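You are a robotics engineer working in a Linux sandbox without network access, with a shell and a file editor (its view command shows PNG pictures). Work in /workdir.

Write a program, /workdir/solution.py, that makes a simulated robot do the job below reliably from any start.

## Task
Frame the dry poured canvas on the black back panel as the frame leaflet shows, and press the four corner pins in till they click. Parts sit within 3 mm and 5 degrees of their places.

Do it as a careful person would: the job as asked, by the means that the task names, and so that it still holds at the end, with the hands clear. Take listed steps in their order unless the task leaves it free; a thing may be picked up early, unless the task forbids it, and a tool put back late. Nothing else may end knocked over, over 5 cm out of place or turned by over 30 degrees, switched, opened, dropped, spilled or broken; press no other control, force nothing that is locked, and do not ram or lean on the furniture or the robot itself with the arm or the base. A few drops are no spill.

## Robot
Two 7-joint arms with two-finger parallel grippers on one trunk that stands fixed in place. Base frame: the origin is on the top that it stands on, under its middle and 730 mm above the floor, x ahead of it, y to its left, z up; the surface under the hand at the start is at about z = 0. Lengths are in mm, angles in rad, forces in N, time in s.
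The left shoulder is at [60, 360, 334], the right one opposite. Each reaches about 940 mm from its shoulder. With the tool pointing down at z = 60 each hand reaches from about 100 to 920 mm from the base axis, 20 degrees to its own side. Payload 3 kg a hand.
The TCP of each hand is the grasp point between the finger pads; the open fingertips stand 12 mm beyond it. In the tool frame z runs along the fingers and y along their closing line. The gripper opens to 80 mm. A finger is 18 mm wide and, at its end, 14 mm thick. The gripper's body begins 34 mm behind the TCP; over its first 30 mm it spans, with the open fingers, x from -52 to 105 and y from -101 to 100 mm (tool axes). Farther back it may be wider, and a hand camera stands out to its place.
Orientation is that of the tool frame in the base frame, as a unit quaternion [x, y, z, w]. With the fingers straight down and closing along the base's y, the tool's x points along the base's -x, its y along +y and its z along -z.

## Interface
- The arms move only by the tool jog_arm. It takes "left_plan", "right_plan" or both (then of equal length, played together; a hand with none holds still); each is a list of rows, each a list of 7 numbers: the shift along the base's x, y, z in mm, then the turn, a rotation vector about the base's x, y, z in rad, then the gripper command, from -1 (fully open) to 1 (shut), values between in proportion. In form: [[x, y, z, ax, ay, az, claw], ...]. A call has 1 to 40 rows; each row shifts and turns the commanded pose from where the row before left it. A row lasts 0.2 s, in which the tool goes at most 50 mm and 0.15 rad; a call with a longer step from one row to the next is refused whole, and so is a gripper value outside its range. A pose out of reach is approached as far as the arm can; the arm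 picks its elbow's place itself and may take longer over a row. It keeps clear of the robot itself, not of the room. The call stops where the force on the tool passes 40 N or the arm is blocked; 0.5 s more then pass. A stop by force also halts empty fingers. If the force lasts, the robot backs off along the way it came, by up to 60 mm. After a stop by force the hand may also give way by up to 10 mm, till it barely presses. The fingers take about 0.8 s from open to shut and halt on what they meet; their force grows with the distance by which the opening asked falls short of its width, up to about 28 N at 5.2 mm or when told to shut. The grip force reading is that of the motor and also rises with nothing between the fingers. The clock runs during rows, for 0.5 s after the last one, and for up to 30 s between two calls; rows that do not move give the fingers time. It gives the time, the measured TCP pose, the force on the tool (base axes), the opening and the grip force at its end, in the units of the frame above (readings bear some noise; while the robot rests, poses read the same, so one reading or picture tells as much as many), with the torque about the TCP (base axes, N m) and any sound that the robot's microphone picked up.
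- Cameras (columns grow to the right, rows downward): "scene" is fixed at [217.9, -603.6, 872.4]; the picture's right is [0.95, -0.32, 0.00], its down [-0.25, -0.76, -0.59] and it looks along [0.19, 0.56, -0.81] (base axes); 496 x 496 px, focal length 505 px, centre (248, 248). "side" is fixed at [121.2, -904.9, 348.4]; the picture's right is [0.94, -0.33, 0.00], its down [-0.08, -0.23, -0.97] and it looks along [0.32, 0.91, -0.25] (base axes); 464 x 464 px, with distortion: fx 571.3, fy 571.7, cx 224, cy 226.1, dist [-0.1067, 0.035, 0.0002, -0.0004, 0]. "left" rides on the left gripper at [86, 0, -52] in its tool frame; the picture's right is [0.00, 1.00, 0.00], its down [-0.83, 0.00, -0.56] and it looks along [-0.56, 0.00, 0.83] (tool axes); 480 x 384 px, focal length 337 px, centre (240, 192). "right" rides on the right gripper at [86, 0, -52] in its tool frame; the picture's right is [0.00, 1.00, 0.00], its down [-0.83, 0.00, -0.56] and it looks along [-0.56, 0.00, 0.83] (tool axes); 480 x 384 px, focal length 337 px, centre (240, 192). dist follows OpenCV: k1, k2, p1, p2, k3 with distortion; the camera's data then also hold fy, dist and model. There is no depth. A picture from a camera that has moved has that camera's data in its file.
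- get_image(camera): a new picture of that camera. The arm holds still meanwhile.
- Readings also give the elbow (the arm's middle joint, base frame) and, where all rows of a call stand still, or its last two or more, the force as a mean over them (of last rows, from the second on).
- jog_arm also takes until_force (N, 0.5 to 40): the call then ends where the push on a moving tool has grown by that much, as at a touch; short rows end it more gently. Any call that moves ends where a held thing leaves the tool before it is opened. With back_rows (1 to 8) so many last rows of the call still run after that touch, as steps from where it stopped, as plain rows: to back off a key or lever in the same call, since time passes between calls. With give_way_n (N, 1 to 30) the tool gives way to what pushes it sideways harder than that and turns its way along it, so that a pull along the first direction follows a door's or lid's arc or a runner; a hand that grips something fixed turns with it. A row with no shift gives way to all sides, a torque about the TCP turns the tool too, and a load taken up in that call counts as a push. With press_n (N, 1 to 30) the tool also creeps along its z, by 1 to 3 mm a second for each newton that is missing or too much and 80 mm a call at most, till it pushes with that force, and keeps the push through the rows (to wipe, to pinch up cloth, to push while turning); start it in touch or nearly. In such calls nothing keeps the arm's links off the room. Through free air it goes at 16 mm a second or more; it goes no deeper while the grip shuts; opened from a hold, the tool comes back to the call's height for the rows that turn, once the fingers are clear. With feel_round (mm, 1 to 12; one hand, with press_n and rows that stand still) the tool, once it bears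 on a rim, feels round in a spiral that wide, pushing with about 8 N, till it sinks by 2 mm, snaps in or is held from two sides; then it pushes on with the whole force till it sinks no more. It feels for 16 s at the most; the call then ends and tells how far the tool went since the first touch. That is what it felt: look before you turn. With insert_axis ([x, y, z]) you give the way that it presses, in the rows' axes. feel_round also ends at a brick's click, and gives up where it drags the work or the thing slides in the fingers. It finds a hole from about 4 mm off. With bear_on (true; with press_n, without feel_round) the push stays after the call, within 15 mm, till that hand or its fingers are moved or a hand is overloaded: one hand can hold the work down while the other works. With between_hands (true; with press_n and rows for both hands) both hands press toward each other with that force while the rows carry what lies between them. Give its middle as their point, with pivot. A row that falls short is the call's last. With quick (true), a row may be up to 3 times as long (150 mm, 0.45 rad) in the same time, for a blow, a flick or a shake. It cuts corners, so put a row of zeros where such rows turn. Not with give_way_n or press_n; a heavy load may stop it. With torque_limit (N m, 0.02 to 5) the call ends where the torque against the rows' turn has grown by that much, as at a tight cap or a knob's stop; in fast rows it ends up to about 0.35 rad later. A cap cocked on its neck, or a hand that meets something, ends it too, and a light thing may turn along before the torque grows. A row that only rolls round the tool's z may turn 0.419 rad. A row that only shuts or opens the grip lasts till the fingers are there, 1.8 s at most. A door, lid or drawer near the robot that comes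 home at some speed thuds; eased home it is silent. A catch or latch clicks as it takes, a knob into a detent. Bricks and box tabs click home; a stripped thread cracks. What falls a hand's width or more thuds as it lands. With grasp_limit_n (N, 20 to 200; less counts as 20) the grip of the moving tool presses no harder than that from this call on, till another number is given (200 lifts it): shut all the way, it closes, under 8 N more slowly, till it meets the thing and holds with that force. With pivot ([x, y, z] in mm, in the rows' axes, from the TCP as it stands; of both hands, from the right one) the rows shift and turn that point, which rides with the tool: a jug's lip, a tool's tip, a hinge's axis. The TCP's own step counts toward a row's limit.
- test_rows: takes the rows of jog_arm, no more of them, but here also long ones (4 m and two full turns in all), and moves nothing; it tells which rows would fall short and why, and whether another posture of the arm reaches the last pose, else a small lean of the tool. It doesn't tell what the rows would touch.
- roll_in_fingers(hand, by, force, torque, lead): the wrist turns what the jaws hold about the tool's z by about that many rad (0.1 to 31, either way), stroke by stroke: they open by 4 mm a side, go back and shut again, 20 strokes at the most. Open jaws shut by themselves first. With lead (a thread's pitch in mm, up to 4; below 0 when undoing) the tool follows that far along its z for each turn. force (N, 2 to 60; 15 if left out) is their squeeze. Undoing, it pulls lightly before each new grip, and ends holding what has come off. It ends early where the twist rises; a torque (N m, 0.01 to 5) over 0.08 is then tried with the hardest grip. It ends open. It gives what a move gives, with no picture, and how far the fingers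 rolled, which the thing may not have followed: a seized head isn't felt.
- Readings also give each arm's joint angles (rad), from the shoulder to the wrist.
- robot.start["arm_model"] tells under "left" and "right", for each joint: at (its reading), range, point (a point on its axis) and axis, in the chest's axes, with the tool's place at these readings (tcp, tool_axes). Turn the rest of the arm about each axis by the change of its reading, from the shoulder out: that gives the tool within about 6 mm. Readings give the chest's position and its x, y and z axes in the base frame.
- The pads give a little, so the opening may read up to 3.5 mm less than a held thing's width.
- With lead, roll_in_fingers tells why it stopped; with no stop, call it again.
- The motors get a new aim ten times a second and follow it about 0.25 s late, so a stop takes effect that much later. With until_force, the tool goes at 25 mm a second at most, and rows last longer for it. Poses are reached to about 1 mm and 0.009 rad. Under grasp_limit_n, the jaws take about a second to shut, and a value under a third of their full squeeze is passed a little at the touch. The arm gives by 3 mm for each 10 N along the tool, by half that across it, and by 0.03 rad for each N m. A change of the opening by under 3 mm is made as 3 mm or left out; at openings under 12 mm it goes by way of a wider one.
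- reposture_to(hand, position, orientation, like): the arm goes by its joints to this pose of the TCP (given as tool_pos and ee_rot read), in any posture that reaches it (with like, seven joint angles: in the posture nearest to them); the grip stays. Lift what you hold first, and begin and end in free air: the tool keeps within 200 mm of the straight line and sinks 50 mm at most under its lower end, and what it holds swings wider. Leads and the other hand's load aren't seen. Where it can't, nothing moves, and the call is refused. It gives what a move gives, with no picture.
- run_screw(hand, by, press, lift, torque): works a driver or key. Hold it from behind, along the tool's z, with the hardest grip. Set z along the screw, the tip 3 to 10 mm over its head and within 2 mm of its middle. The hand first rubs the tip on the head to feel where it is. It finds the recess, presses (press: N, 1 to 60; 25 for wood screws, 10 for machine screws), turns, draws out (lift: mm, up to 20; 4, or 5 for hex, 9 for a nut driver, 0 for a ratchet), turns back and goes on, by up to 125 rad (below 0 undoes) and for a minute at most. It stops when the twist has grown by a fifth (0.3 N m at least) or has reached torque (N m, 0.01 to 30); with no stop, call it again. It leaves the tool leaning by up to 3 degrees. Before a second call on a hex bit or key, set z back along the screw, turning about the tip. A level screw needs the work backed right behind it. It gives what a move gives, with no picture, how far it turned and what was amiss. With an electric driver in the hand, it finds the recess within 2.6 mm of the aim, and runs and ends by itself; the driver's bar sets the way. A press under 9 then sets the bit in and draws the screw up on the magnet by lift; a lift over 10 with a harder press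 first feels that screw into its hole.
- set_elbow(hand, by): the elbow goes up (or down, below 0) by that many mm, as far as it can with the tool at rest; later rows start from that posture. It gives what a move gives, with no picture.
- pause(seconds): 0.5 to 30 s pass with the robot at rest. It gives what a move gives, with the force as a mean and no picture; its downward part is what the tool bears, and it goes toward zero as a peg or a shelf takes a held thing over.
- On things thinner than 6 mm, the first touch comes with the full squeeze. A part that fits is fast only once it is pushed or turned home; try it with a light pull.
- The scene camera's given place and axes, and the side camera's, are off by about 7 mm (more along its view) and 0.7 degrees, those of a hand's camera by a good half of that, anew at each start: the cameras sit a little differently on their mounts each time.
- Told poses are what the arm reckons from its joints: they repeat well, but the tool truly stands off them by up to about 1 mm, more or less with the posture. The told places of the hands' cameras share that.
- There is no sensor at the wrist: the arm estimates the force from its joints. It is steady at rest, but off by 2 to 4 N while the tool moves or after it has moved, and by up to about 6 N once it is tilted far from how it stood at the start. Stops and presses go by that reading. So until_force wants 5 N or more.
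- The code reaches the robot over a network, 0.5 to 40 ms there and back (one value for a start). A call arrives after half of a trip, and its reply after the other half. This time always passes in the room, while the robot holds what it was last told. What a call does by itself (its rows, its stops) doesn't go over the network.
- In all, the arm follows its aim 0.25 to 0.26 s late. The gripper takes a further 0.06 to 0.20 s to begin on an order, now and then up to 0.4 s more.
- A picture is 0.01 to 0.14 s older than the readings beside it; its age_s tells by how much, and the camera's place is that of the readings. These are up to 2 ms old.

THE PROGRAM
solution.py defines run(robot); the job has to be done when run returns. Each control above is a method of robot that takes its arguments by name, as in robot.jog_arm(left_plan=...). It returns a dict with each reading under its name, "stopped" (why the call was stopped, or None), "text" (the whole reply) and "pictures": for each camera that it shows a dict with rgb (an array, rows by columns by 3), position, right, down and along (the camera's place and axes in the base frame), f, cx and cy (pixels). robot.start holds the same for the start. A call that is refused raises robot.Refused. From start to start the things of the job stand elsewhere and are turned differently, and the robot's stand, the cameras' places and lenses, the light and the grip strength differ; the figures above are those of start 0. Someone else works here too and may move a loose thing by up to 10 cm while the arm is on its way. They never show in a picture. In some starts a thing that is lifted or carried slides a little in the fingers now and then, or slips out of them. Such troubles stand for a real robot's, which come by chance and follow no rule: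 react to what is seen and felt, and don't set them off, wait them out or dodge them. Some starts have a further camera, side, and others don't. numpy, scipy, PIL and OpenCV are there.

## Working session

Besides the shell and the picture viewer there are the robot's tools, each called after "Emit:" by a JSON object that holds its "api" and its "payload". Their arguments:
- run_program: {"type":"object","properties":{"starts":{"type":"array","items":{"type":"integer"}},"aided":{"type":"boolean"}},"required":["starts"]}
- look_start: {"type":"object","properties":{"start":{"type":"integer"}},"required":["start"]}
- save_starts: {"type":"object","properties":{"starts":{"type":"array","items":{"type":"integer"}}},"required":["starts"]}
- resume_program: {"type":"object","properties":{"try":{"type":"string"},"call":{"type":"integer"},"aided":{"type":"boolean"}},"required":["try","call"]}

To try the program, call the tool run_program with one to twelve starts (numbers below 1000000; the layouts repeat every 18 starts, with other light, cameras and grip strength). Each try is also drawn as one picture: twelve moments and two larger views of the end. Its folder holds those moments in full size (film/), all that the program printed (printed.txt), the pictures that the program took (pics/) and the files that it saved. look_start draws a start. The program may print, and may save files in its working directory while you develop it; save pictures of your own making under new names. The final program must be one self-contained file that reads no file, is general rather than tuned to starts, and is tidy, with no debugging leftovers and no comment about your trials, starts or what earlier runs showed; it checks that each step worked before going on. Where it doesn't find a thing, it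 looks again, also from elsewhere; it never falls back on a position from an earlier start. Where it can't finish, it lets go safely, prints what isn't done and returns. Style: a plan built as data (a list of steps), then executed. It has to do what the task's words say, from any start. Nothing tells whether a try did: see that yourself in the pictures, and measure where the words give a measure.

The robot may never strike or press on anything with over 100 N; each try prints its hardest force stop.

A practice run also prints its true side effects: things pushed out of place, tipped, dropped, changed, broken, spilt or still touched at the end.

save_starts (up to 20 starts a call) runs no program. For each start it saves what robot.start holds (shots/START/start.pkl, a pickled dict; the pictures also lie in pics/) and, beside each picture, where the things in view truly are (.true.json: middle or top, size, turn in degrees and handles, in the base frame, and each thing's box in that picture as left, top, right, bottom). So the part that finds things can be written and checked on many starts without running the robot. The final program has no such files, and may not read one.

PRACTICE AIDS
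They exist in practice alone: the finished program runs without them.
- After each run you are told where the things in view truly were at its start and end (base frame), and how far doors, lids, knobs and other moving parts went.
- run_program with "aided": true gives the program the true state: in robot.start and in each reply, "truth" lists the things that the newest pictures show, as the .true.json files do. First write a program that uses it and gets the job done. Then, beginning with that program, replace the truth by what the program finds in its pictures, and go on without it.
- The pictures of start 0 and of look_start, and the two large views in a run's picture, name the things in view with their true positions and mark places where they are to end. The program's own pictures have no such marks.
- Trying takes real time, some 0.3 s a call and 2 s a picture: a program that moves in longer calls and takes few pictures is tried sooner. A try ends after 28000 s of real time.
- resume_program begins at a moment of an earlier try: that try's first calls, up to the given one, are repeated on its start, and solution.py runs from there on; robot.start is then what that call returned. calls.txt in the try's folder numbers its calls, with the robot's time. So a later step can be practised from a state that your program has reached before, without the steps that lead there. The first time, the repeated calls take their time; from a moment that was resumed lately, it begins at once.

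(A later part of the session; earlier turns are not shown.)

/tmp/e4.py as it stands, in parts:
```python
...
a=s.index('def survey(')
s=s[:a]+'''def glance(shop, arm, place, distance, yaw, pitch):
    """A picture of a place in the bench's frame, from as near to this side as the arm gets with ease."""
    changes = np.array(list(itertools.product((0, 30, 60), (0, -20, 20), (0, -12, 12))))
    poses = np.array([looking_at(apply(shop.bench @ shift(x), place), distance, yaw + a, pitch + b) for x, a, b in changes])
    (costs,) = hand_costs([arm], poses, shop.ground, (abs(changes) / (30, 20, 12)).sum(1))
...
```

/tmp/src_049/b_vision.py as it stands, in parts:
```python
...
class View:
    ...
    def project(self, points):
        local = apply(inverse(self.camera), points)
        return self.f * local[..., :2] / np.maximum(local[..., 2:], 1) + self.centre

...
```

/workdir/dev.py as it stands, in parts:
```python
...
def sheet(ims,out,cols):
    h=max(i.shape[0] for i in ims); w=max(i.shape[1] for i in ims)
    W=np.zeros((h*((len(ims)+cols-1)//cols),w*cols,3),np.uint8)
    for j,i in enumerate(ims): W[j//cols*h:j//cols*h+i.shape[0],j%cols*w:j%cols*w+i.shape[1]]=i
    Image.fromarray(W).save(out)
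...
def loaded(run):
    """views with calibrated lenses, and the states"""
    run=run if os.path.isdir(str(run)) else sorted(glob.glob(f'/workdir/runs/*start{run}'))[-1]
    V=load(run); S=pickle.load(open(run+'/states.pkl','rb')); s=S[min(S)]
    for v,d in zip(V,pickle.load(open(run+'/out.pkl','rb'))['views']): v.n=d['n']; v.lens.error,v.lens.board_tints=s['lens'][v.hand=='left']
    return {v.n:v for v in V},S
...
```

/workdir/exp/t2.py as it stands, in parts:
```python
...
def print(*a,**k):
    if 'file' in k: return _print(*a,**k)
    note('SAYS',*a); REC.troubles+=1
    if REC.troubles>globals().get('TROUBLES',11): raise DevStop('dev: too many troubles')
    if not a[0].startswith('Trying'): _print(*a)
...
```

```bash
cd /workdir && cat src/b_vision.py
```

```text
# ---------------------------------------------------------------------------------------------
# Shapes, pictures, and the fit of a shape's outline to pictures.
# ---------------------------------------------------------------------------------------------

class Shape:
    """A rigid thing: the boxes it fills, its straight edges and its round pieces along z."""

    def __init__(self, name, boxes, colour=None, long_axis=0, rounding=0.3):
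        self.name, self.boxes, self.colour = name, boxes, colour
        self.long_axis, self.rounding = long_axis, rounding
        self.edges, self.lathes, self.rings = np.zeros((0, 4, 3)), [], []
        corners = np.array([apply(B, s * half) for B, half in boxes for s in (-1, 1)])
        self.size = np.ptp(corners, axis=0)
        self.core = np.concatenate([apply(B, lattice(np.maximum(half - 3, 0), max(half) / 5))
                                    for B, half in boxes])
        self.skin = skin(boxes, max(8, max(self.size) / 25))

    def add_edge(self, start, way, normal_a, normal_b, spacing):
        length = np.linalg.norm(way)
        if length > 5:
            shares = np.linspace(1.5, length - 1.5, max(2, int(length / spacing))) / length
            rows = [(start + s * way, way / length, normal_a, normal_b) for s in shares]
            self.edges = np.concatenate([self.edges, rows])

    def add_prism(self, outline, half_width, y=0.0, spacing=4.0):
        """Adds an anticlockwise (x, z) outline that is drawn out along y."""
        corners = np.array([(x, y, z) for x, z in outline], float)
        ways = np.roll(corners, -1, 0) - corners
        normals = unit(ways[:, [2, 1, 0]] * [1, 0, -1])
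        side = np.array([0, 1.0, 0])
        for k, corner in enumerate(corners):
            for s in (-side, side):
                self.add_edge(corner + half_width * s, ways[k], normals[k], s, spacing)
            if ways[k] @ normals[k - 1] < 0:
                self.add_edge(corner - half_width * side, 2 * half_width * side, normals[k - 1],
                              normals[k], spacing if half_width > 20 else spacing / 2)
        return self

    def add_blocks(self, boxes, spacing=4.0):
        for B, (a, b, c) in boxes:
            x, y, z = B[:3, 3]
            self.add_prism([(x - a, z - c), (x + a, z - c), (x + a, z + c), (x - a, z + c)], b, y, spacing)
        return self

    def outline(self, eye):
        """Points on the edges that face the eye, and the edges' directions, in the own frame."""
        at, way, normal_a, normal_b = self.edges.transpose(1, 0, 2)
        sight = unit(eye - at)
        seen = np.maximum((sight * normal_a).sum(1), (sight * normal_b).sum(1)) > 0.03
        pieces = [(at[seen], way[seen])]
        pieces += [piece for lathe in self.lathes for piece in lathe_outline(eye, *lathe)]
        for centre, radius, facing in self.rings:
            if unit(eye - centre)[2] * facing > 0.4:
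                out, along = circle(12)
                pieces.append((centre + radius * out, along))
        at, way = (np.concatenate(column) for column in zip(*pieces))
        seen = ~hidden(eye, at, self.boxes, -self.rounding)
        return at[seen], way[seen]


def joined(name, members):
    """One shape with the boxes and the straight edges of several (shape, pose) members."""
    whole = Shape(name, [b for shape, T in members for b in placed(T, shape.boxes)])
    whole.edges = np.concatenate([shape.edges @ T[:3, :3].T + np.outer((1, 0, 0, 0), T[:3, 3])
                                  for shape, T in members])
    return whole


def lattice(half, spacing):
    """Points that fill a box about the origin."""
    lines = [np.linspace(-h, h, math.ceil(2 * h / spacing) + 1) for h in half]
    return np.stack(np.meshgrid(*lines), -1).reshape(-1, len(half))


def skin(boxes, spacing):
    """Points on the faces of the boxes."""
    clouds = []
    for B, half in boxes:
        points = lattice(half, spacing)
        clouds.append(apply(B, points[(abs(points) > half - 1e-6).any(1)]))
    return np.concatenate(clouds)


def circle(count):
    a = np.arange(count) * 2 * np.pi / count
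    return np.c_[np.cos(a), np.sin(a), 0 * a], np.c_[-np.sin(a), np.cos(a), 0 * a]


def lathe_outline(eye, foot, profile, spacing=1.5):
    """The outline of a round piece, given from below as (radius, height) pairs."""
    eye = eye - foot
    away, bearing = math.hypot(eye[0], eye[1]), math.atan2(eye[1], eye[0])
    profile = np.array(profile, float)
    ways = np.diff(profile, axis=0)
    normals = unit(ways[:, ::-1] * [1, -1])
    for (r, z), way, normal in zip(profile, ways, normals):
        length = np.linalg.norm(way)
        if normal[0] > 0.5 and length > 1.5:
            cosine = (normal[0] * r + normal[1] * (z - eye[2])) / (normal[0] * max(away, 1e-6))
            if abs(cosine) < 0.98:
                count = max(2, int(length / spacing))
                radius, height = (np.outer((np.arange(count) + 0.5) / count, way) + (r, z)).T
                for a in (bearing - math.acos(cosine), bearing + math.acos(cosine)):
                    out = np.array([math.cos(a), math.sin(a), 0])
                    yield (foot + np.outer(radius, out) + np.outer(height, UP),
                           np.tile((way[0] * out + way[1] * UP) / length, (count, 1)))
    for k in range(1, len(ways)):
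        r, z = profile[k]
        if ways[k] @ normals[k - 1] < 0:
            out, along = circle(max(12, int(2 * np.pi * r / spacing)))
            sight = unit(eye - r * out - z * UP)
            before, after = ((sight * (n[0] * out + n[1] * UP)).sum(1) for n in normals[k - 1:k + 1])
            rim = before * after < 0
            yield foot + r * out[rim] + z * UP, along[rim]


def tints(rgb):
    """The logarithms of red and of blue over green."""
    return np.log((rgb[..., [0, 2]] + 3) / (rgb[..., 1:2] + 3))


# Each colour is told by its tints, taken against those of the wooden board, and its lightness.

def white(red, blue, light):
    return ramp(np.hypot(red + 0.09, (blue - 0.2) / 2), 0.09, 0.05) * ramp(light, 0.3, 0.5)


def brown(red, blue, light):
    return ramp(red + 0.45 * blue, 0.03, 0.08) * ramp(blue, 0.25, 0.15) * ramp(light, 0.05, 0.12)


def brass(red, blue, light):
    return ramp(red + 0.45 * blue, -0.025, -0.08) * ramp(red, -0.06, -0.01) * ramp(light, 0.05, 0.12)


def painted(red, blue, light):
    return np.maximum(ramp(blue, 0.3, 0.45), ramp(red, -0.18, -0.28)) * ramp(light, 0.1, 0.2)


def black(red, blue, light):
    return ramp(light, 0.75, 0.55)


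class View:
    """A picture with the pose of its camera (x right, y down, z along the view)."""

    def __init__(self, picture, lens, blinds):
        self.rgb = np.asarray(picture["rgb"])[..., :3].astype(np.float32)
        self.smooth = cv2.GaussianBlur(self.rgb, (0, 0), 0.7)
        axes = np.array([picture["right"], picture["down"], picture["along"]], float).T
        self.told = pose(Rotation.from_matrix(axes).as_matrix(), picture["position"])
        self.f, self.centre = picture["f"], np.array([picture["cx"], picture["cy"]]) - 0.5
        self.size = np.array(self.rgb.shape[1::-1])
        self.lens, self.blinds, self.layers = lens, list(blinds), {}

    @property
    def camera(self):
        return self.told @ self.lens.error

    @property
    def eye(self):
        return self.camera[:3, 3]

    def mask(self, colour):
        """How surely each pixel has that colour."""
        if colour not in self.layers:
            red, blue = np.moveaxis(tints(self.smooth) - self.lens.board_tints, -1, 0)
            grey = self.smooth.mean(2)
            self.layers[colour] = colour(red, blue, grey / np.percentile(grey, 70)).astype(np.float32)
        return self.layers[colour]

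    def slopes(self, colour):
        """The picture's gradients. Brass shines, so its edges are taken from its yellowness."""
        key = "yellowness" if colour is brass else "rgb"
        if key not in self.layers:
            image = self.smooth
            if colour is brass:
                yellowness = np.clip(1 - (image[..., 2] + 4) / (image[..., 0] + 4), 0, 0.8)
                image = np.dstack([200 * yellowness, 0.3 * image.mean(2), 20 * self.mask(brass)])
            self.layers[key] = [cv2.Scharr(image, -1, dx, 1 - dx, scale=1 / 32) for dx in (1, 0)]
        return self.layers[key]

    def project(self, points):
        local = apply(inverse(self.camera), points)
        return self.f * local[..., :2] / np.maximum(local[..., 2:], 1) + self.centre

    def shows(self, points, boxes=()):
        pixels = self.project(points)
        seen = ((pixels >= 3) & (pixels <= self.size - 4)).all(1)
        seen[seen] = ~hidden(self.eye, points[seen], self.blinds + list(boxes))
        return seen

    def drawn(self, shape, T, boxes=()):
        """The visible outline of a shape at pose T: points, their pixels and normals in the
        picture, and which of them lie on lengthwise edges."""
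        at, way = shape.outline(apply(inverse(T), self.eye))
        at = apply(T, at)
        seen = self.shows(at, boxes)
        at, way = at[seen], way[seen]
        pixels = self.project(at)
        normals = unit(self.project(at + 0.1 * way @ T[:3, :3].T) - pixels)[:, ::-1] * [1, -1]
        return at, pixels, normals, abs(way[:, shape.long_axis]) > 0.99

    def nearest_edges(self, pixels, normals, reach, colour):
        """How far along each normal the best edge lies, in pixels, and how strong it is."""
        steps = np.arange(-math.ceil(2 * reach) - 1, math.ceil(2 * reach) + 2) / 2
        alongs = normals[:, ::-1] * [1, -1]
        grid = (pixels[:, None, None] + steps[:, None, None] * normals[:, None, None]
                + np.array([-1.2, 0, 1.2])[:, None] * alongs[:, None, None]).reshape(len(pixels), -1, 2)
        gx, gy = (sampled(g, grid).reshape(len(pixels), -1, 3, 3).mean(2) for g in self.slopes(colour))
        nx, ny = normals.T[:, :, None, None]
        strength = np.linalg.norm(gx * nx + gy * ny, axis=2)
        skew = np.linalg.norm(gy * nx - gx * ny, axis=2)[:, 1:-1]
        low, mid, high = strength[:, :-2], strength[:, 1:-1], strength[:, 2:]
        clean = np.where((mid >= low) & (mid > high), np.maximum(mid - skew, 0), 0)
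        best = (np.sqrt(clean) * np.exp(-0.5 * (steps[1:-1] / reach) ** 2)).argmax(1)
        low, mid, high, clean = (a[np.arange(len(pixels)), best] for a in (low, mid, high, clean))
        fine = (low - high) / np.minimum(low - 2 * mid + high, -1e-6) / 4
        return steps[1:-1][best] + np.clip(fine, -0.25, 0.25), clean

    def edge_equations(self, shape, T, reach, boxes=(), drift=(0, 0)):
        """Outline points, their pixels per mm of shift, their misfits with weights, their normals
        and which of them lie on lengthwise edges, with the outline moved by drift pixels."""
        at, pixels, normals, lengthwise = self.drawn(shape, T, boxes)
        if not len(at):
            return at, at, np.zeros(0), np.zeros(0), normals, lengthwise
        misfit, strength = self.nearest_edges(pixels + drift, normals, reach, shape.colour)
        local = apply(inverse(self.camera), at)
        depth = local[:, 2:]
        slope = np.c_[normals, -(normals * local[:, :2]).sum(1, keepdims=True) / depth] * self.f / depth
        weight = ramp(strength, 1, 7) / (1 + (misfit / (0.3 * reach)) ** 2)
        return at, slope @ self.camera[:3, :3].T, misfit, weight, normals, lengthwise


def sampled(image, pixels):
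    """An image's values at a grid of pixels."""
    return cv2.remap(image, pixels.astype(np.float32), None, cv2.INTER_LINEAR,
                     borderMode=cv2.BORDER_REPLICATE)


def motion_rows(at, slope, T):
    """Pixels per unit of a twist in the frame T."""
    local = slope @ T[:3, :3]
    return np.c_[local, np.cross(apply(inverse(T), at), local)]


def stiffness(spread):
    return 1 / (np.array(spread, float) * [1, 1, 1, *[np.pi / 180] * 3] + 1e-6) ** 2


def colour_share(shape, T, views, boxes=()):
    """How much of a shape at pose T has its colour in the views, and how much of it they show."""
    core, values = apply(T, shape.core), []
    shown = np.zeros(len(core), bool)
    for view in views:
        seen = view.shows(core, boxes)
        shown |= seen
        if seen.any():
            values += list(sampled(view.mask(shape.colour), view.project(core[seen])[None])[0])
    return (float(np.mean(values)) if values else 0.0), float(shown.mean())


def footing(shape, T, floor):
    """How far a shape hovers over the floor (below 0: sinks into it), and the point that tells."""
    points = apply(T, shape.skin)
    over_low, over_high = (points[:, 2] - floor.under(points, margin) for margin in (-2, 2))
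    k = over_low.argmin() if over_low.min() < 0 else over_high.argmin()
    return min(over_low.min(), max(over_high.min(), 0)), points[k]


def fit(shape, T, views, spread, boxes=(), reaches=(6, 4, 3, 2, 1.5), floor=None, anchors=()):
    """Moves a shape onto the edges in the views, and onto the floor if one is given; anchors are
    points of it that keep their distance from the eye. Spread is the doubt about T along its own
    axes, in mm and degrees; the views may disagree by a pixel or two. Gives a score from 0 to 1
    for how well the views bear it out, and the pose."""
    first, drifts = T, np.zeros((len(views), 2))
    prior = np.r_[stiffness(spread), np.full(drifts.size, 5.0 if len(views) > 1 else 1e6)]
    for reach in reaches:
        found = [view.edge_equations(shape, T, reach, boxes, drift) for view, drift in zip(views, drifts)]
        at, slope, misfit, weight, normals, lengthwise = zip(*found)
        at, slope, misfit, weight, lengthwise = map(np.concatenate, (at, slope, misfit, weight, lengthwise))
        if len(at) < 12:
            return 0.0, T
        rows = np.c_[motion_rows(at, slope, T), block_diag(*normals)]
        normal = rows.T * weight @ rows + np.diag(prior)
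        pull = rows.T @ (weight * misfit) - prior * np.r_[untwist(inverse(first) @ T), drifts.ravel()]
        ties = [(*footing(shape, T, floor), UP, 6)] if floor else []
        for anchor in anchors:
            point, sight = apply(T, anchor), unit(apply(first, anchor) - views[0].eye)
            ties.append((sight @ (point - apply(first, anchor)), point, sight, 150))
        for gap, point, way, strength in ties:
            (row,) = motion_rows(point[None], way[None], T)
            normal[:6, :6] += strength * np.outer(row, row)
            pull[:6] -= strength * row * gap
        step = np.linalg.solve(normal, pull)
        T, drifts = T @ twist(step[:6]), drifts + step[6:].reshape(-1, 2)
    on_edge = (abs(misfit) < 1) & (weight > 0.08)
    score = math.sqrt(math.prod((on_edge[k].sum() + 1) / (k.sum() + 4) for k in (lengthwise, ~lengthwise)))
    if shape.colour:
        score *= ramp(colour_share(shape, T, views, boxes)[0], 0.1, 0.4 if shape.colour is painted else 0.75)
    if floor:
        score *= ramp(abs(footing(shape, T, floor)[0]), 10, 1.5)
    return float(score), T


def best_fit(guesses, views, spread, boxes=(), reaches=(8, 5, 3), floor=None):
    """Tries (shape, pose) guesses and refines the likeliest. Gives (score, pose, shape)."""
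    tried = sorted(((*fit(shape, T, views, spread, boxes, reaches, floor), shape) for shape, T in guesses),
                   key=lambda t: -t[0])
    return max(((*fit(shape, T, views, spread, boxes, floor=floor), shape) for _, T, shape in tried[:3]),
               key=lambda t: t[0])


def rectangles(views, colour, size, z, cell, count, boxes=()):
    """Looks for level rectangles of one colour at about height z. Gives their poses, best first."""
    eyes = np.array([view.eye for view in views])
    axes = np.array([view.camera[:3, 2] for view in views])
    aims = eyes[:, :2] + axes[:, :2] * (z - eyes[:, 2:]) / np.minimum(axes[:, 2:], -0.5)
    middle = (aims.min(0) + aims.max(0)) / 2
    half = int((np.linalg.norm(aims - middle, axis=1) + 0.85 * (eyes[:, 2] - z)).max() / cell)
    flat = lattice((half, half), 1).reshape(2 * half + 1, -1, 2) * cell + middle
    ground = np.dstack([flat, np.full(flat.shape[:2], z)])
    sums = np.zeros((*flat.shape[:2], 4), np.float32)
    for view in views:
        pixels = view.project(ground)
        coarse = view.shows(ground[::3, ::3].reshape(-1, 3), boxes).reshape(len(ground[::3]), -1)
        seen = np.kron(coarse, np.ones((3, 3), bool))[:len(flat), :len(flat)]
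        image = sampled(view.smooth, pixels)
        gx, gy = (cv2.Scharr(image, -1, dx, 1 - dx, scale=1 / 32) for dx in (1, 0))
        energy = (gx * gx + gy * gy).sum(2) + 30
        cosine, sine = (gy * gy - gx * gx).sum(2) / energy, -2 * (gx * gy).sum(2) / energy
        filled = sampled(view.mask(colour), pixels)
        sums += seen[..., None] * np.dstack([cosine, sine, filled, np.ones_like(energy)])
    features = sums[..., :3] / np.maximum(sums[..., 3:], 1)
    length, width = (int(s / cell / 2) for s in size)
    best = np.zeros((*flat.shape[:2], 2), np.float32)
    for yaw in np.arange(0, 90 if length == width else 180, 500 / size[0]):
        spin = cv2.getRotationMatrix2D((half, half), yaw, 1)
        cosine, sine, filled = cv2.split(cv2.warpAffine(features, spin, features.shape[:2]))
        along = cosine * math.cos(math.radians(2 * yaw)) + sine * math.sin(math.radians(2 * yaw))
        sides = cv2.blur(cv2.dilate(np.maximum(along, 0), np.ones((3, 1))), (2 * length + 1, 1))
        ends = cv2.blur(cv2.dilate(np.maximum(-along, 0), np.ones((1, 5))), (1, 2 * width + 1))
        score = (np.sqrt(np.maximum(np.roll(sides, width, 0) * np.roll(sides, -width, 0), 0))
                 * (0.6 + np.roll(ends, length, 1) + np.roll(ends, -length, 1))
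                 * cv2.blur(filled, (2 * length + 1, 2 * width - 1)) ** 2)
        score = cv2.warpAffine(score, spin, score.shape, flags=cv2.WARP_INVERSE_MAP)
        better = score > best[..., 0]
        best[better, 0], best[better, 1] = score[better], yaw
    found = []
    while len(found) < count and best[..., 0].max() > 0.03:
        peak = np.unravel_index(best[..., 0].argmax(), flat.shape[:2])
        found.append(shift(*ground[peak]) @ turn("z", best[peak][1]))
        near = (abs(apply(inverse(found[-1]), ground)[..., :2]) < np.multiply(size, 0.3) + (0, 4)).all(2)
        best[near] = 0
    return found
```

```bash
cd /workdir && cat src/c_model.py
```

```text
# ---------------------------------------------------------------------------------------------
# The kit, the bench and the gripper. A part's frame lies in its middle. The bench's frame lies
# on the table under the middle of the back panel, with the pin holder towards -y.
# ---------------------------------------------------------------------------------------------

BOARD_TOP, PANEL_TOP = 12.0, 21.0
PEG_HEIGHT = 9.0
BOTH = (-1, 1)


def make_spacer():
    spacer = Shape("spacer", [box((-74, 74), (-10, 10), (-12.5, 3.5)),
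                              box((-49, 49), (-10, 10), (3.5, 12.5))], white)
    half = [(74, -12.5), (74, 3.5), (49, 3.5), (49, 9.5), (46, 12.5)]
    return spacer.add_prism(half + [(-x, z) for x, z in half[::-1]], 9.7)


def make_rail(name, side):
    """A rail whose tongues are its lower half (side -1) or its upper half (side 1)."""
    rail = Shape(name, [box((-100, 100), (-10, 10), (0, 17 * side)),
                        box((-79.5, 79.5), (-10, 10), (0, -17 * side))], brown)
    half = [(79.5, -17 * side), (79.5, 0), (100, 0), (100, 17 * side)][::side]
    rail.rings = [(np.array([90.0 * s, 0, max(0, 17 * side)]), 3.6, 1) for s in BOTH]
    return rail.add_prism(half + [(-x, z) for x, z in half[::-1]], 10)


TIP, HEAD = -24.5 * UP, 20 * UP


def make_pin():
    pin = Shape("pin", [box((-7.5, 7.5), (-7.5, 7.5), (15.5, 24.5)), box((-3, 3), (-3, 3), (-24.5, 15.5))],
                brass, long_axis=2, rounding=2.3)
    pin.lathes = [(np.zeros(3), [(0, -24.5), (1.5, -24.5), (3, -21.5), (3, 15.5), (7.4, 15.5), (7.4, 23.3),
                                 (6.2, 24.5), (0, 24.5)])]
    pin.core = np.array([(0, 0, z) for z in range(-20, 15, 3)]
                        + [(x, y, 20) for x, y in lattice((3.5, 3.5), 3.5)], float)
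    pin.skin = np.concatenate([r * circle(12)[0] + z * UP for r, z in
                               [(7.5, 24), (7.5, 15.5), (1.5, -24.5), *((3, z) for z in range(-21, 15, 4))]])
    return pin


def make_canvas():
    """The canvas, whose rounded edges make it look a little smaller than it is."""
    canvas = Shape("canvas", [box((-75, 75), (-75, 75), (-8.5, 8.5))], painted, rounding=3.2)
    return canvas.add_blocks([box((-74.7, 74.7), (-74.7, 74.7), (-8, 5.7))])


PEGS = [(a * x, b * y) for x, y in ((40, 30), (90, 40), (40, 90)) for a in BOTH for b in BOTH]
CORNERS = [(90 * a, 90 * b) for a in BOTH for b in BOTH]


def make_slab():
    slab = [box((-100, 100), (-100, 100), (BOARD_TOP, PANEL_TOP))]
    return Shape("back panel", slab).add_blocks(slab)


def make_panel():
    panel = make_slab()
    peg = [(0, 0), (3.8, 0), (3.8, 6), (2.7, 9), (0, 9)]
    panel.lathes = [(np.array([x, y, PANEL_TOP]), peg) for x, y in PEGS]
    panel.rings = [(np.array([x, y, PANEL_TOP]), 3.5, 1) for x, y in CORNERS]
    return panel


LEAN = turn("y", -60)


def make_leaflet():
    """The leaning sheet with its three darkest drawings, in a frame at the middle of its foot."""
    leaflet = Shape("leaflet", [box((6, 308), (-210, 210), (-6, -0.5), LEAN),
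                                box((152, 200), (-210, 210), (0, 265))], black, long_axis=1)
    drawings = [[(28, -196.5), (117.5, -196.5), (117.5, -106.5), (28, -106.5)],
                [(189.5, 195), (225, 161.5), (204, 105), (168, 138)],
                [(76.5, -7), (110, -41), (91, -96), (81, -96), (46, -62.5), (67, -7)]]
    drawings = [apply(LEAN, np.c_[corners, np.zeros(len(corners))]) for corners in drawings]
    for corners in drawings:
        for start, end in zip(corners, np.roll(corners, -1, 0)):
            leaflet.add_edge(start, end - start, LEAN[:3, 2], LEAN[:3, 2], 5)
    leaflet.core = np.concatenate([c + share * (c.mean(0) - c) for c in drawings for share in (0.15, 0.6)])
    return leaflet


SPACER, PIN, CANVAS, LEAFLET = make_spacer(), make_pin(), make_canvas(), make_leaflet()
SLAB, PANEL = make_slab(), make_panel()
RAILS = LOWER_RAIL, UPPER_RAIL = make_rail("lower rail", -1), make_rail("upper rail", 1)

HOLDER = box((-87.5, 87.5), (-168, -147.6), (BOARD_TOP, 55))
BOARD = Shape("board", [box((-145, 145), (-380, 380), (0, BOARD_TOP)), HOLDER])
BOARD.add_blocks(BOARD.boxes, 8)
STOPS = [box((-40, 40), (100.2, 110.4), (BOARD_TOP, 19), turn("z", a)) for a in (0, 90, 180, 270)]
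RESTS = [box((-14, 134), (y - 5, y + 5), (BOARD_TOP, 42)) for y in (-245, -314)]
FIXTURES = BOARD.boxes + PANEL.boxes + STOPS + RESTS
PEG_BOXES = [box((x - 4, x + 4), (y - 4, y + 4), (PANEL_TOP, 30)) for x, y in PEGS]
SOCKETS = [shift(x, -158, 39.5) for x in (-75, -25, 25, 75)] + [shift(x, y, 48) for x, y in CORNERS]
LAUNDRY = [box((-129, 101), (-610, -420), (0, 43)), box((-132, 182), (398, 642), (0, 51)),
           box((-95, 145), (430, 625), (0, 70)), box((-95, 145), (490, 625), (0, 120))]
WALLS = [box((-500, 600), (645, 900), (0, 2000)), box((392, 700), (-1000, 900), (0, 2000))]
BEYOND_BOARD = [box((0, 308), (-500, 500), (-6, 0), shift(150) @ LEAN),
                box((300, 450), (-500, 500), (0, 265))]

# The robot's own stand: the mast in the base frame, and an arm's column from under its shoulder.
MAST = [box((-22, 22), (-22, 22), (0, 900)), box((-110, 76), (-32, 28), (0, 110)),
        box((-50, 50), (-50, 50), (0, 45))]
COLUMN = [box((-63, 63), (-26, 26), (0, 400), turn("z", a)) for a in range(0, 180, 45)]
COLUMN += [box((-150, 0), (-95, 95), (0, 20)), box((-150, 0), (-68, 68), (0, 130))]
# Round a column's foot, a ball of this radius and height has to stay free.
BALL_RADIUS, BALL_HEIGHT = 100.0, 80.0

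# Where the leaflet puts each kind of part, in the bench's frame.
SEATS = {
    SPACER: [shift(40 * s, 0, 33.5) @ turn("z", 90) for s in BOTH],
    CANVAS: [shift(0, 0, 45.5)],
    LOWER_RAIL: [turn("z", a) @ shift(0, -90, 38) for a in (90, 270)],
    UPPER_RAIL: [turn("z", a) @ shift(0, -90, 38) for a in (0, 180)],
    PIN: [shift(x, y, 39.5) for x, y in CORNERS],
}

DOWN = turn("y", 180)
FINGERTIP, FULL_OPENING = 12.0, 80.0
CAMERA_PLACE, CAMERA_LEAN = np.array([86.0, 0, -52]), 34.2
HAND_BOXES = [box((-23, 23), (-104, 104), (-60, -31)), box((-34, 34), (-104, 104), (-110, -60)),
              box((-56, -31), (-20, 20), (-86, -42)),
              box((-17, 17), (-17, 17), (-15, 15), shift(89.7, 0, -65.8) @ turn("y", 52)),
              box((25, 85), (-10, 10), (-98, -68)), box((-47, 47), (-47, 47), (-275, -108)),
              box((0, 75), (0, 75), (-150, -105))]


def finger_boxes(inside, outside):
    """The room that the fingers pass through between two openings."""
    return [b for s in BOTH for b in (
        box((-9, 9), (s * inside / 2, s * (outside / 2 + 14)), (-6, FINGERTIP)),
        box((-10.5, 10.5), (s * (inside / 2 + 3), s * (outside / 2 + 20)), (-14, -6)),
        box((-10.5, 10.5), (s * (inside / 2 + 6), s * (outside / 2 + 26)), (-34, -14)))]


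def finger_blinds(T, opening):
    """What the fingers hide from their hand's camera."""
    return [box((-12, 12), (s * (opening / 2 - 1), s * (opening / 2 + 28)), (-40, 14), T) for s in BOTH]
```

```bash
cd /workdir && rm -f v/a.png && cat > /tmp/t/show_lost.py <<'E'
from dev import *
ims=[]
for run,ns,c in ((443,(239,330,411),(351,-196,22)),(449,(246,263,404),(254,-275,49))):
    V,S=loaded(run); keys=sorted(V)
    for n in ns:
        ks=[k for k in keys if k<=n][-2:]
        for k in ks:
            v=V[k]; p=v.project(np.array([c],float))[0]
            im=cv2.resize(v.rgb.astype(np.uint8),None,fx=1.5,fy=1.5,interpolation=cv2.INTER_CUBIC)
            im=cv2.getRectSubPix(im,(380,330),tuple(map(float,np.clip(p,0,v.size)*1.5))).copy()
            cv2.putText(im,f'{run} {k}',(5,18),0,0.6,(255,0,0),2); ims.append(im)
            print(run,k,[ (t['centre'],t.get('turn'),t.get('tilt'),t.get('size')) for t in v.truth if 'spacer' in t['name'] and math.dist(t['centre'],c)<60])
sheet(ims,'v/a.png',4)
E
./py /tmp/t/show_lost.py
```

```text
443 235 [([351.0, -196.0, 22.0], None, 90, [148.0, 20.0, 25.0])]
443 239 [([351.0, -196.0, 22.0], None, 90, [148.0, 20.0, 25.0])]
443 326 [([351.0, -196.0, 22.0], None, 90, [148.0, 20.0, 25.0])]
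443 330 [([351.0, -196.0, 22.0], None, 90, [148.0, 20.0, 25.0])]
443 407 [([351.0, -196.0, 22.0], None, 90, [148.0, 20.0, 25.0])]
443 411 [([351.0, -196.0, 22.0], None, 90, [148.0, 20.0, 25.0])]
449 242 [([254.0, -275.0, 49.0], None, 55, [148.0, 20.0, 25.0])]
449 246 [([254.0, -275.0, 49.0], None, 55, [148.0, 20.0, 25.0])]
449 259 [([254.0, -275.0, 49.0], None, 55, [148.0, 20.0, 25.0])]
449 263 [([254.0, -275.0, 49.0], None, 55, [148.0, 20.0, 25.0])]
449 395 [([254.0, -275.0, 49.0], None, 55, [148.0, 20.0, 25.0])]
449 404 [([254.0, -275.0, 49.0], None, 55, [148.0, 20.0, 25.0])]
```

View /workdir/v/a.png

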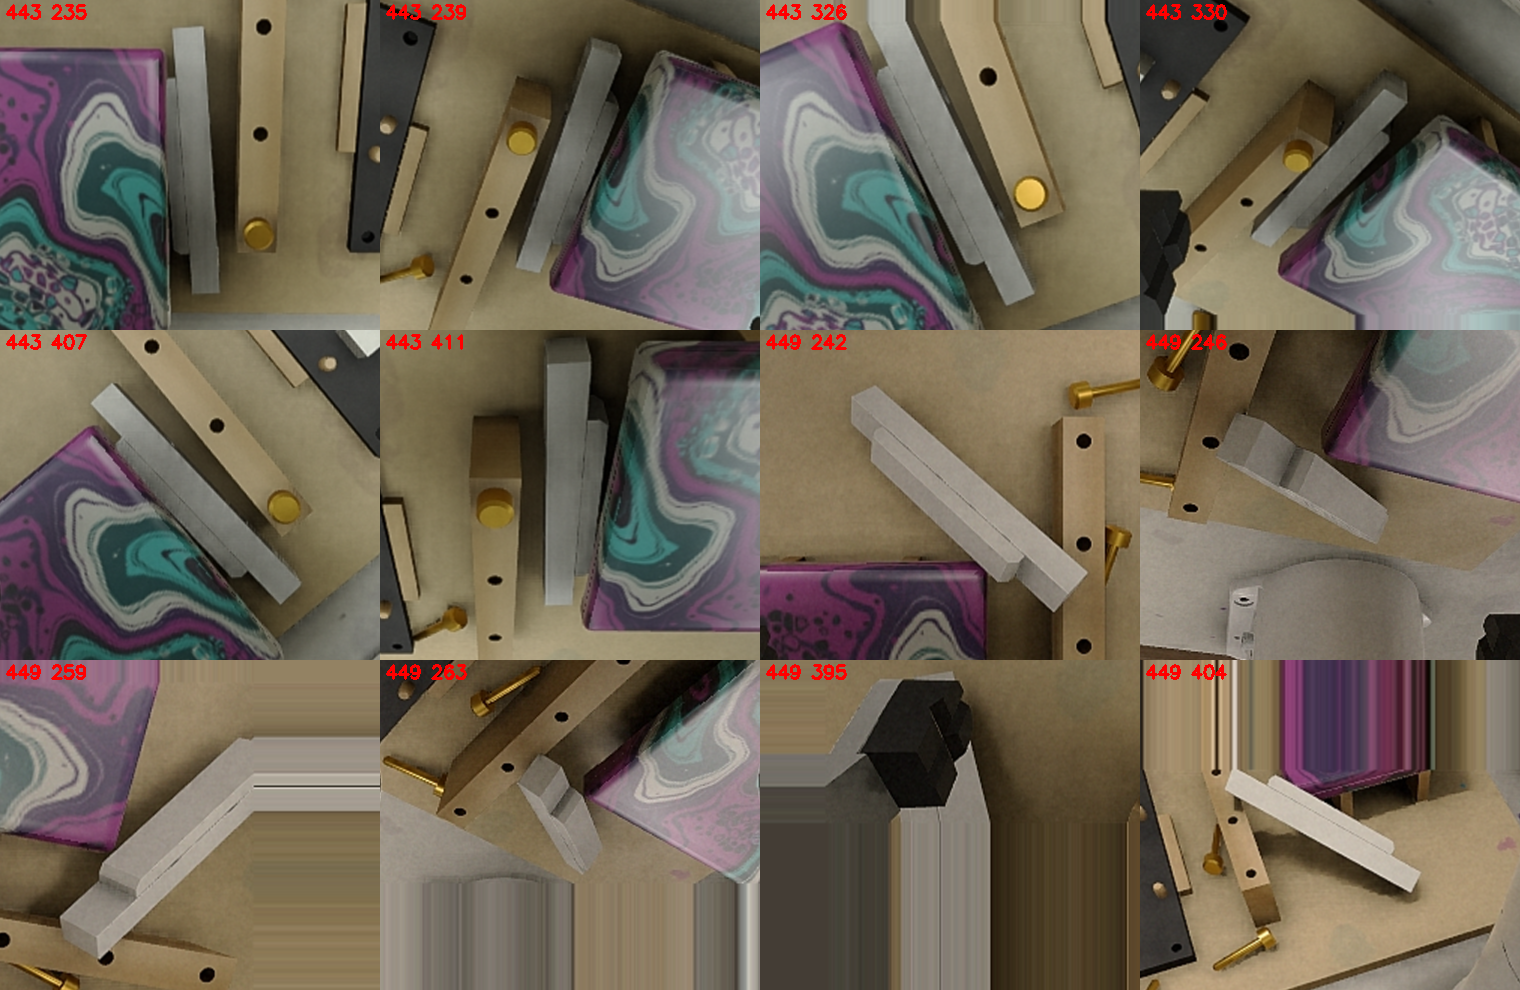

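```bash
cd /workdir && cat src/a_geometry.py | sed -n 1,112p | grep -n "def \|class " ; sed -n 1,75p src/f_room.py; cat src/h_grips.py
```

```text
18:def unit(v):
22:def ramp(x, low, high):
27:def wrapped(degrees):
31:def pose(rotation=np.eye(3), place=(0, 0, 0)):
37:def shift(x=0.0, y=0.0, z=0.0):
41:def turn(axis, degrees):
49:def twist(v):
54:def untwist(T):
58:def inverse(T):
62:def apply(T, points):
66:def step_between(A, B):
71:def stepped(A, step):
75:def heading(v):
79:def box(x, y, z, T=np.eye(4)):
85:def beam(start, end, half):
93:def placed(T, boxes):
97:def inside(points, boxes, margin=0.0):
101:def hidden(eye, points, boxes, margin=0.0):


# ---------------------------------------------------------------------------------------------
# Keeping clear of things.
# ---------------------------------------------------------------------------------------------

class Relief:
    """The height of whatever stands on the table, on a grid of 1 mm."""

    CORNER, CELLS = np.array([-100, -750]), np.array([850, 1550])

    def __init__(self, boxes, under=None):
        self.heights = under.heights.copy() if under else np.zeros(self.CELLS, np.float32)
        self.wider = {0: self.heights}
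        for B, half in boxes:
            reach = abs(B[:2, :3]) @ half
            (x0, y0), (x1, y1) = self.cells(B[:2, 3] - reach), self.cells(B[:2, 3] + reach) + 1
            x, y = np.ogrid[x0:x1, y0:y1]
            x, y = x + (self.CORNER[0] - B[0, 3]), y + (self.CORNER[1] - B[1, 3])
            top, bottom = np.inf, -np.inf
            for (a, b, c), h in zip(B[:3, :3].T, half):
                c = math.copysign(max(abs(c), 1e-6), c)
                middle = -(a * x + b * y) / c
                top, bottom = np.minimum(top, middle + h / abs(c)), np.maximum(bottom, middle - h / abs(c))
            window = self.heights[x0:x1, y0:y1]
            window[:] = np.maximum(window, np.where(top >= bottom, top + B[2, 3], 0))

    def cells(self, points):
        return np.clip(np.rint(points[..., :2] - self.CORNER), 0, self.CELLS - 1).astype(np.intp)

    def widened(self, margin):
        """The heights with everything made wider by the margin (below 0: narrower)."""
        if margin not in self.wider:
            step = min(margin, 4)
            disc = np.hypot(*np.ogrid[-abs(step):abs(step) + 1, -abs(step):abs(step) + 1]) <= abs(step) + 0.3
            spread = cv2.dilate if margin > 0 else cv2.erode
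            self.wider[margin] = spread(self.widened(margin - step), disc.astype(np.uint8))
        return self.wider[margin]

    def under(self, points, margin=0):
        return self.widened(margin)[tuple(np.moveaxis(self.cells(points), -1, 0))]

    def headroom(self, clouds, *margins):
        """How far each cloud of points stays above everything, widened by each of the margins."""
        cells = self.cells(clouds)
        cells = cells[..., 0] * self.CELLS[1] + cells[..., 1]
        return [(clouds[..., 2] - self.widened(margin).ravel()[cells]).min(-1) for margin in margins]


def clouds_at(poses, points):
    return points @ poses[:, :3, :3].transpose(0, 2, 1) + poses[:, None, :3, 3]


HAND_SKIN = skin(HAND_BOXES, 14)
OPEN_HAND_SKIN = np.concatenate([HAND_SKIN, skin(finger_boxes(0, FULL_OPENING), 12)])
SLIM_HAND_SKIN = np.concatenate([HAND_SKIN, skin(finger_boxes(0, 45), 12)])
UNDERSIDE = np.concatenate([[-UP], circle(8)[0], unit(circle(8)[0] - UP)])


def link_clouds(chain, angles):
    """Points under the wrist and the forearm in many postures."""
    _, points, axes = chain.forward(angles)
    wrist, forearm, across = points[:, 4], points[:, 3] - points[:, 4], axes[:, 5]
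    centres = [wrist + 60 * s * across for s in (-1, 0, 1)] + [wrist + k * forearm for k in (0.5, 0.8, 1)]
    centres += [wrist + 0.25 * forearm + 45 * s * across for s in BOTH]
    return (np.stack(centres, 1)[:, :, None] + 58 * UNDERSIDE).reshape(len(angles), -1, 3)


def tightness(relief, clouds, least, comfortable):
    """What it costs to be so near to things, given two (sideways, downward) margins in mm."""
    near, far = relief.headroom(clouds, least[0], comfortable[0])
    return np.where(near < least[1], np.inf, ramp(near, comfortable[1], least[1]) + ramp(far, least[1], -2))


def off_columns(clouds, arm, sides=BOTH):


# ---------------------------------------------------------------------------------------------
# Choosing how to take a part and how to set it down. Costs are about 1 for each thing that is
# awkward, and infinite for what cannot be done.
# ---------------------------------------------------------------------------------------------

DIRECT, BY_THE_TABLE, BY_THE_OTHER_HAND, AWKWARD, HOPELESS = 0.0, 4.0, 8.0, 9.5, 20.0
LEAST_GAP, RELEASE_GAP = 2.5, 3.5
WIDEST = 60.0
LYING = turn("y", 83)
BATCH = 400


class Grips:
    """Ways to take a shape, as tool poses in its frame. Each row is a pose, the point that it
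    grips, a cost, the detour that the part then makes to its seat, and by how many degrees the
    fingers may come askew. That only turns a pin, but it rolls a bar, which may then slip away."""

    def __init__(self, shape, rows):
        rows = [row for row in rows if not inside(apply(inverse(row[0]), shape.skin), HAND_BOXES, 3).any()]
        self.square, self.detours = np.array([row[0] for row in rows]), np.array([row[3] for row in rows])
        axis = np.radians(LYING[2, :3] if shape is PIN else (1, 0, 0))
        ways = [(twist([*point, *skew * axis]) @ shift(*-point) @ G, k, cost, abs(skew))
                for k, (G, point, cost, _, most) in enumerate(rows) for skew in range(-most, most + 1, 10)]
        columns = [np.array(column) for column in zip(*ways)]
        widths = widths_across(shape, columns[0])
        kept = (column[widths < WIDEST] for column in (*columns, widths))
        self.poses, self.rows, self.costs, self.skews, self.widths = kept
        self.costs += self.skews / 12 + (shape is not PIN) * 9 * ramp(self.skews, 10, 40)


def widths_across(shape, grips, margin=2):
    """How far the fingers, wider by the margin, must be open to come to these poses on a shape."""
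    x, y, z = np.moveaxis(clouds_at(np.linalg.inv(grips), shape.skin), -1, 0)
    return 2 * (abs(y) * ((abs(x) < 9 + margin) & (z < FINGERTIP))).max(1)


def tips_at(frame, lean, depth):
    """The tool pose that leans in a frame with z up, with the fingers' lowest corner so deep."""
    corner = np.array([-9 * np.sign(lean), 0, FINGERTIP])
    return frame @ shift(z=-depth) @ turn("y", lean) @ DOWN @ shift(*-corner)


def in_own_view(points):
    """Which points of the tool's frame the hand's camera sees."""
    x, _, z = apply(turn("y", CAMERA_LEAN), points - CAMERA_PLACE).T
    return abs(x) < 0.53 * z


def bar_grips(shape, offsets, depths, leans=(-25, -18, -10, 0, 15, 30, 40)):
    """Across a bar, from above or from a side."""
    rows, length = [], shape.size[0]
    for roll, offset in itertools.product((0, 90, -90), sorted({s * x for x in offsets for s in BOTH})):
        points = apply(turn("x", -roll), shape.skin)
        section = points[abs(points[:, 0] - offset) < 9]
        low, high = section.min(0), section.max(0)
        top = turn("x", roll) @ shift(offset, (low[1] + high[1]) / 2, high[2])
        for depth, flip, lean in itertools.product(depths, (0, 180), leans):
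            G = tips_at(top @ turn("z", flip) @ shift(5 * np.sign(lean)), lean, depth)
            ends = apply(inverse(G), [(s * length / 2, 0, 0) for s in BOTH])
            cost = (lean / 35) ** 2 + (2.5 * offset / length) ** 2 + 0.7 * (not in_own_view(ends).any())
            detour = DIRECT
            if roll:
                leaves_room = offset * G[0, 0] > 0.22 * length and lean <= 0
                detour = BY_THE_OTHER_HAND + BY_THE_TABLE * (not leaves_room)
            cost = cost + 0.5 * (depth < 12) + (depth < 6)
            rows.append((G, apply(top, (0, 0, -depth / 2)), cost, detour, 40))
    return Grips(shape, rows)


def pin_grips():
    """Round the head, round the shaft from the side or from beyond the tip, or across the head's faces
    with the fingertips just short of the shaft. At a lean of 0 the fingers come from the pin's side,
    at 90 from beyond its head."""
    rows, head = [], 20 * UP
    leans = (-55, -45, -35, -20, 0, 12, 24, 32, 39, 45, 52, 60, 70, 80, 90)
    for lean, flip in itertools.product(leans, (0, 180)):
        frame = shift(*head) @ turn("y", 90 + lean) @ turn("z", flip)
        detour = DIRECT if lean > 20 and not flip else BY_THE_TABLE
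        for x, z in ((0, 6.5), (0, 9), (0, 10.5), (-3.7, 7.9), (3.7, 7.9), (-5, 9), (5, 9)):
            cost = 0.1 * abs(x) + 0.15 * (z - 6.5)
            rows.append((frame @ shift(-x, 0, -z), head, cost, detour, 20))
    leans = (-25, -15, -7, 0, 7, 15, 23, 30, 40)
    for lean, flip, along in itertools.product(leans, (0, 180), (5, -3, -10, -16, -20)):
        G = tips_at(shift(z=along) @ inverse(LYING) @ turn("z", flip), lean, 3.2 + along / 8)
        rows.append((G, along * UP, 1 + (min(along, 0) / 11) ** 2, BY_THE_TABLE, 50))
    for lean, flip, along in itertools.product((-90, -75, -60), (0, 180), (-8, -17)):
        frame = shift(z=along) @ turn("y", 90 + lean) @ turn("z", flip)
        rows.append((frame @ shift(z=-6.5), along * UP, 1.5 - along / 17, BY_THE_TABLE, 0))
    for lean, flip, aside in itertools.product(range(-48, 49, 12), (90, -90), (-5, 0, 5)):
        frame = shift(*head) @ turn("z", lean) @ turn("y", 90) @ turn("z", flip)
        cost = 1.2 + abs(aside) / 8 + abs(lean) / 48
        rows.append((frame @ shift(aside, 0, -FINGERTIP - 3.6), head, cost, BY_THE_TABLE, 10))
    return Grips(PIN, rows)


GRIPS = {SPACER: bar_grips(SPACER, (0, 20, 37, 62, 69), (13, 8)), PIN: pin_grips(),
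         LOWER_RAIL: bar_grips(LOWER_RAIL, (0, 24, 42, 60), (5, 7, 14)),
         UPPER_RAIL: bar_grips(UPPER_RAIL, (0, 24, 42, 60), (5, 7, 14))}

# Ways to hold a lower rail when it serves as a pusher.
HANDLES = bar_grips(LOWER_RAIL, (42, 60, 70), (9, 14), (-25, -15, 0, 15, 30, 40, 45, 50))

# How far above its seat a part first meets something, from how far above it may be let go, and by
# how much its height in the fingers may be misjudged.
FIRST_MEETS = {SPACER: PEG_HEIGHT, LOWER_RAIL: PEG_HEIGHT, UPPER_RAIL: 19.0, PIN: 40.0}
MOST_DROP = {SPACER: 3.0, LOWER_RAIL: 5.0, UPPER_RAIL: 5.0, PIN: 26.0}
HOLD_DOUBT = 1.5


def alike(shape, poses):
    """The poses, and all others in which a shape fills the same room."""
    spins = np.array([turn("z", a) for a in range(0, 360, {PIN: 15, CANVAS: 90}.get(shape, 180))])
    return (np.array(poses)[:, None] @ spins).reshape(-1, 4, 4)


def ways_in(shape, seats):
    """The poses in which a part may be brought to the seats. A rail leans outwards about its
    underside, so that it is on its pegs before the inner finger comes down to the canvas."""
    if shape in RAILS:
        seats = [S @ shift(0, 0.4, -17) @ turn("x", lean) @ shift(z=17)
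                 for S in seats for lean in (3.5, 7, 11)]
    return alike(shape, seats)


def finger_clouds(poses, widths, gap):
    points = skin(finger_boxes(0, 2 * gap), 5)
    sides = np.repeat(BOTH, len(points) // 2)[:, None] * [0, 0.5, 0]
    return clouds_at(poses, points + np.reshape(widths, (-1, 1, 1)) * sides)


def summed(costs, *stages):
    """Adds to the costs what each stage gives for the indices of the cases that are still open."""
    costs = np.array(costs, float)
    for stage in stages:
        hopeful = np.flatnonzero(np.isfinite(costs))
        for k in range(0, len(hopeful), BATCH):
            costs[hopeful[k:k + BATCH]] += stage(hopeful[k:k + BATCH])
    return costs


def lean_costs(poses):
    return np.where(poses[:, 2, 2] < -0.25, 0.5 * (1 + poses[:, 2, 2]), np.inf)


def hand_costs(arms, poses, relief, costs=0.0):
    """Adds what it costs each arm to bring its hand to these poses, the fingers aside."""
    costs = summed(costs + lean_costs(poses),
                   lambda k: tightness(relief, clouds_at(poses[k], HAND_SKIN), (2, 1.5), (10, 10)))
    return np.array([summed(costs, lambda k: reach_cost(arm, poses[k], relief)) for arm in arms])


def pick_costs(arms, poses, widths, relief):
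    """What it costs each arm to put its fingers round a part at these tool poses."""
    def fingers(k):
        near, far = relief.headroom(finger_clouds(poses[k], widths[k], LEAST_GAP), 1, 4)
        return np.where(near < 0.7, np.inf, 0.7 * ramp(near, 2, 0.7) + ramp(far, 0.7, -2))

    return hand_costs(arms, poses, relief, summed(lean_costs(poses), fingers))


def landings(arms, shape, grips, targets, relief, most_drop):
    """For each arm, grip and target pose of a part, the cost of letting it go there; and for each
    grip and target, how far above the target the hand has to stay."""
    poses = (targets[None] @ grips[:, None]).reshape(-1, 4, 4)
    widths = np.repeat(widths_across(shape, grips), len(targets))

    def needed(k):
        return np.maximum(0.7 - relief.headroom(finger_clouds(poses[k], widths[k], RELEASE_GAP), 1)[0],
                          4 - relief.headroom(clouds_at(poses[k], HAND_SKIN), 3)[0]).clip(0)

    drops = summed(np.where(np.isfinite(lean_costs(poses)), 0, np.inf), needed)
    poses[:, 2, 3] += np.minimum(drops, most_drop)
    costs = hand_costs(arms, poses, relief, np.where(drops > most_drop, np.inf, (drops / most_drop) ** 2))
    return costs.reshape(len(arms), len(grips), -1), drops.reshape(len(grips), -1)


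Pick = collections.namedtuple("Pick", "cost part arm grip square width detour")


def picks_for(arms, part, seats, relief, most=np.inf):
    """Yields different ways to take a part that is to go to one of the seats, cheapest first."""
    grips, spins = GRIPS[part.shape], np.eye(4)[None]
    if part.shape is PIN:
        standing = abs(part.T[2, 2]) > 0.9
        spins = alike(PIN, spins) if standing else np.array([turn("z", a) for a in (0, -10, 10)])
    poses = (spins[:, None] @ grips.poses).reshape(-1, 4, 4)
    rows, widths, skews, own_costs = (np.tile(column, len(spins))
                                      for column in (grips.rows, grips.widths, grips.skews, grips.costs))
    if any(math.dist(S[:3, 3], part.place) < 12 for S in seats):
        own_costs = np.where(skews, np.inf, own_costs)
    detours = np.maximum(grips.detours[rows], BY_THE_TABLE * ((skews > 10) | (not len(seats))))
    least = own_costs + detours
    order = np.argsort(least)[:(least < most).sum()]
    costs, detours = np.full((len(arms), len(poses)), np.inf), np.tile(detours, (len(arms), 1))
    hands, spent = clouds_at(poses, np.array([(0, 0, -150), (100, 0, -60)])), np.zeros(costs.shape, bool)
    seating = {}
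    for first in range(0, len(order), BATCH):
        batch, rest = order[first:first + BATCH], order[first + BATCH:]
        costs[:, batch] = pick_costs(arms, part.T @ poses[batch], widths[batch], relief) + own_costs[batch]
        direct = batch[np.isfinite(costs[:, batch].min(0)) & (detours[0, batch] == DIRECT)]
        new = sorted(set(rows[direct]) - set(seating))
        if new:
            targets = ways_in(part.shape, seats)
            onward, _ = landings(arms, part.shape, grips.square[new], targets, relief, MOST_DROP[part.shape])
            seating.update(zip(new, np.minimum(onward.min(2), BY_THE_TABLE).T))
        for k in direct:
            detours[:, k] = seating[rows[k]]
        costs[:, batch] += detours[:, batch]
        costs[spent] = np.inf
        while costs.min() < least[rest].min(initial=most):
            a, k = np.unravel_index(costs.argmin(), costs.shape)
            square = spins[k // len(grips.rows)] @ grips.square[rows[k]]
            yield Pick(costs[a, k], part, arms[a], poses[k], square, widths[k], detours[a, k])
            spent[a] |= abs(hands - hands[k]).max((1, 2)) < 15
            costs[spent] = np.inf


def pick_cost(arms, part, seats, relief, most):
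    """The cost of the best way to take a part, or the most that matters."""
    return next((pick.cost for pick in picks_for(arms, part, seats, relief, most)), most)
```

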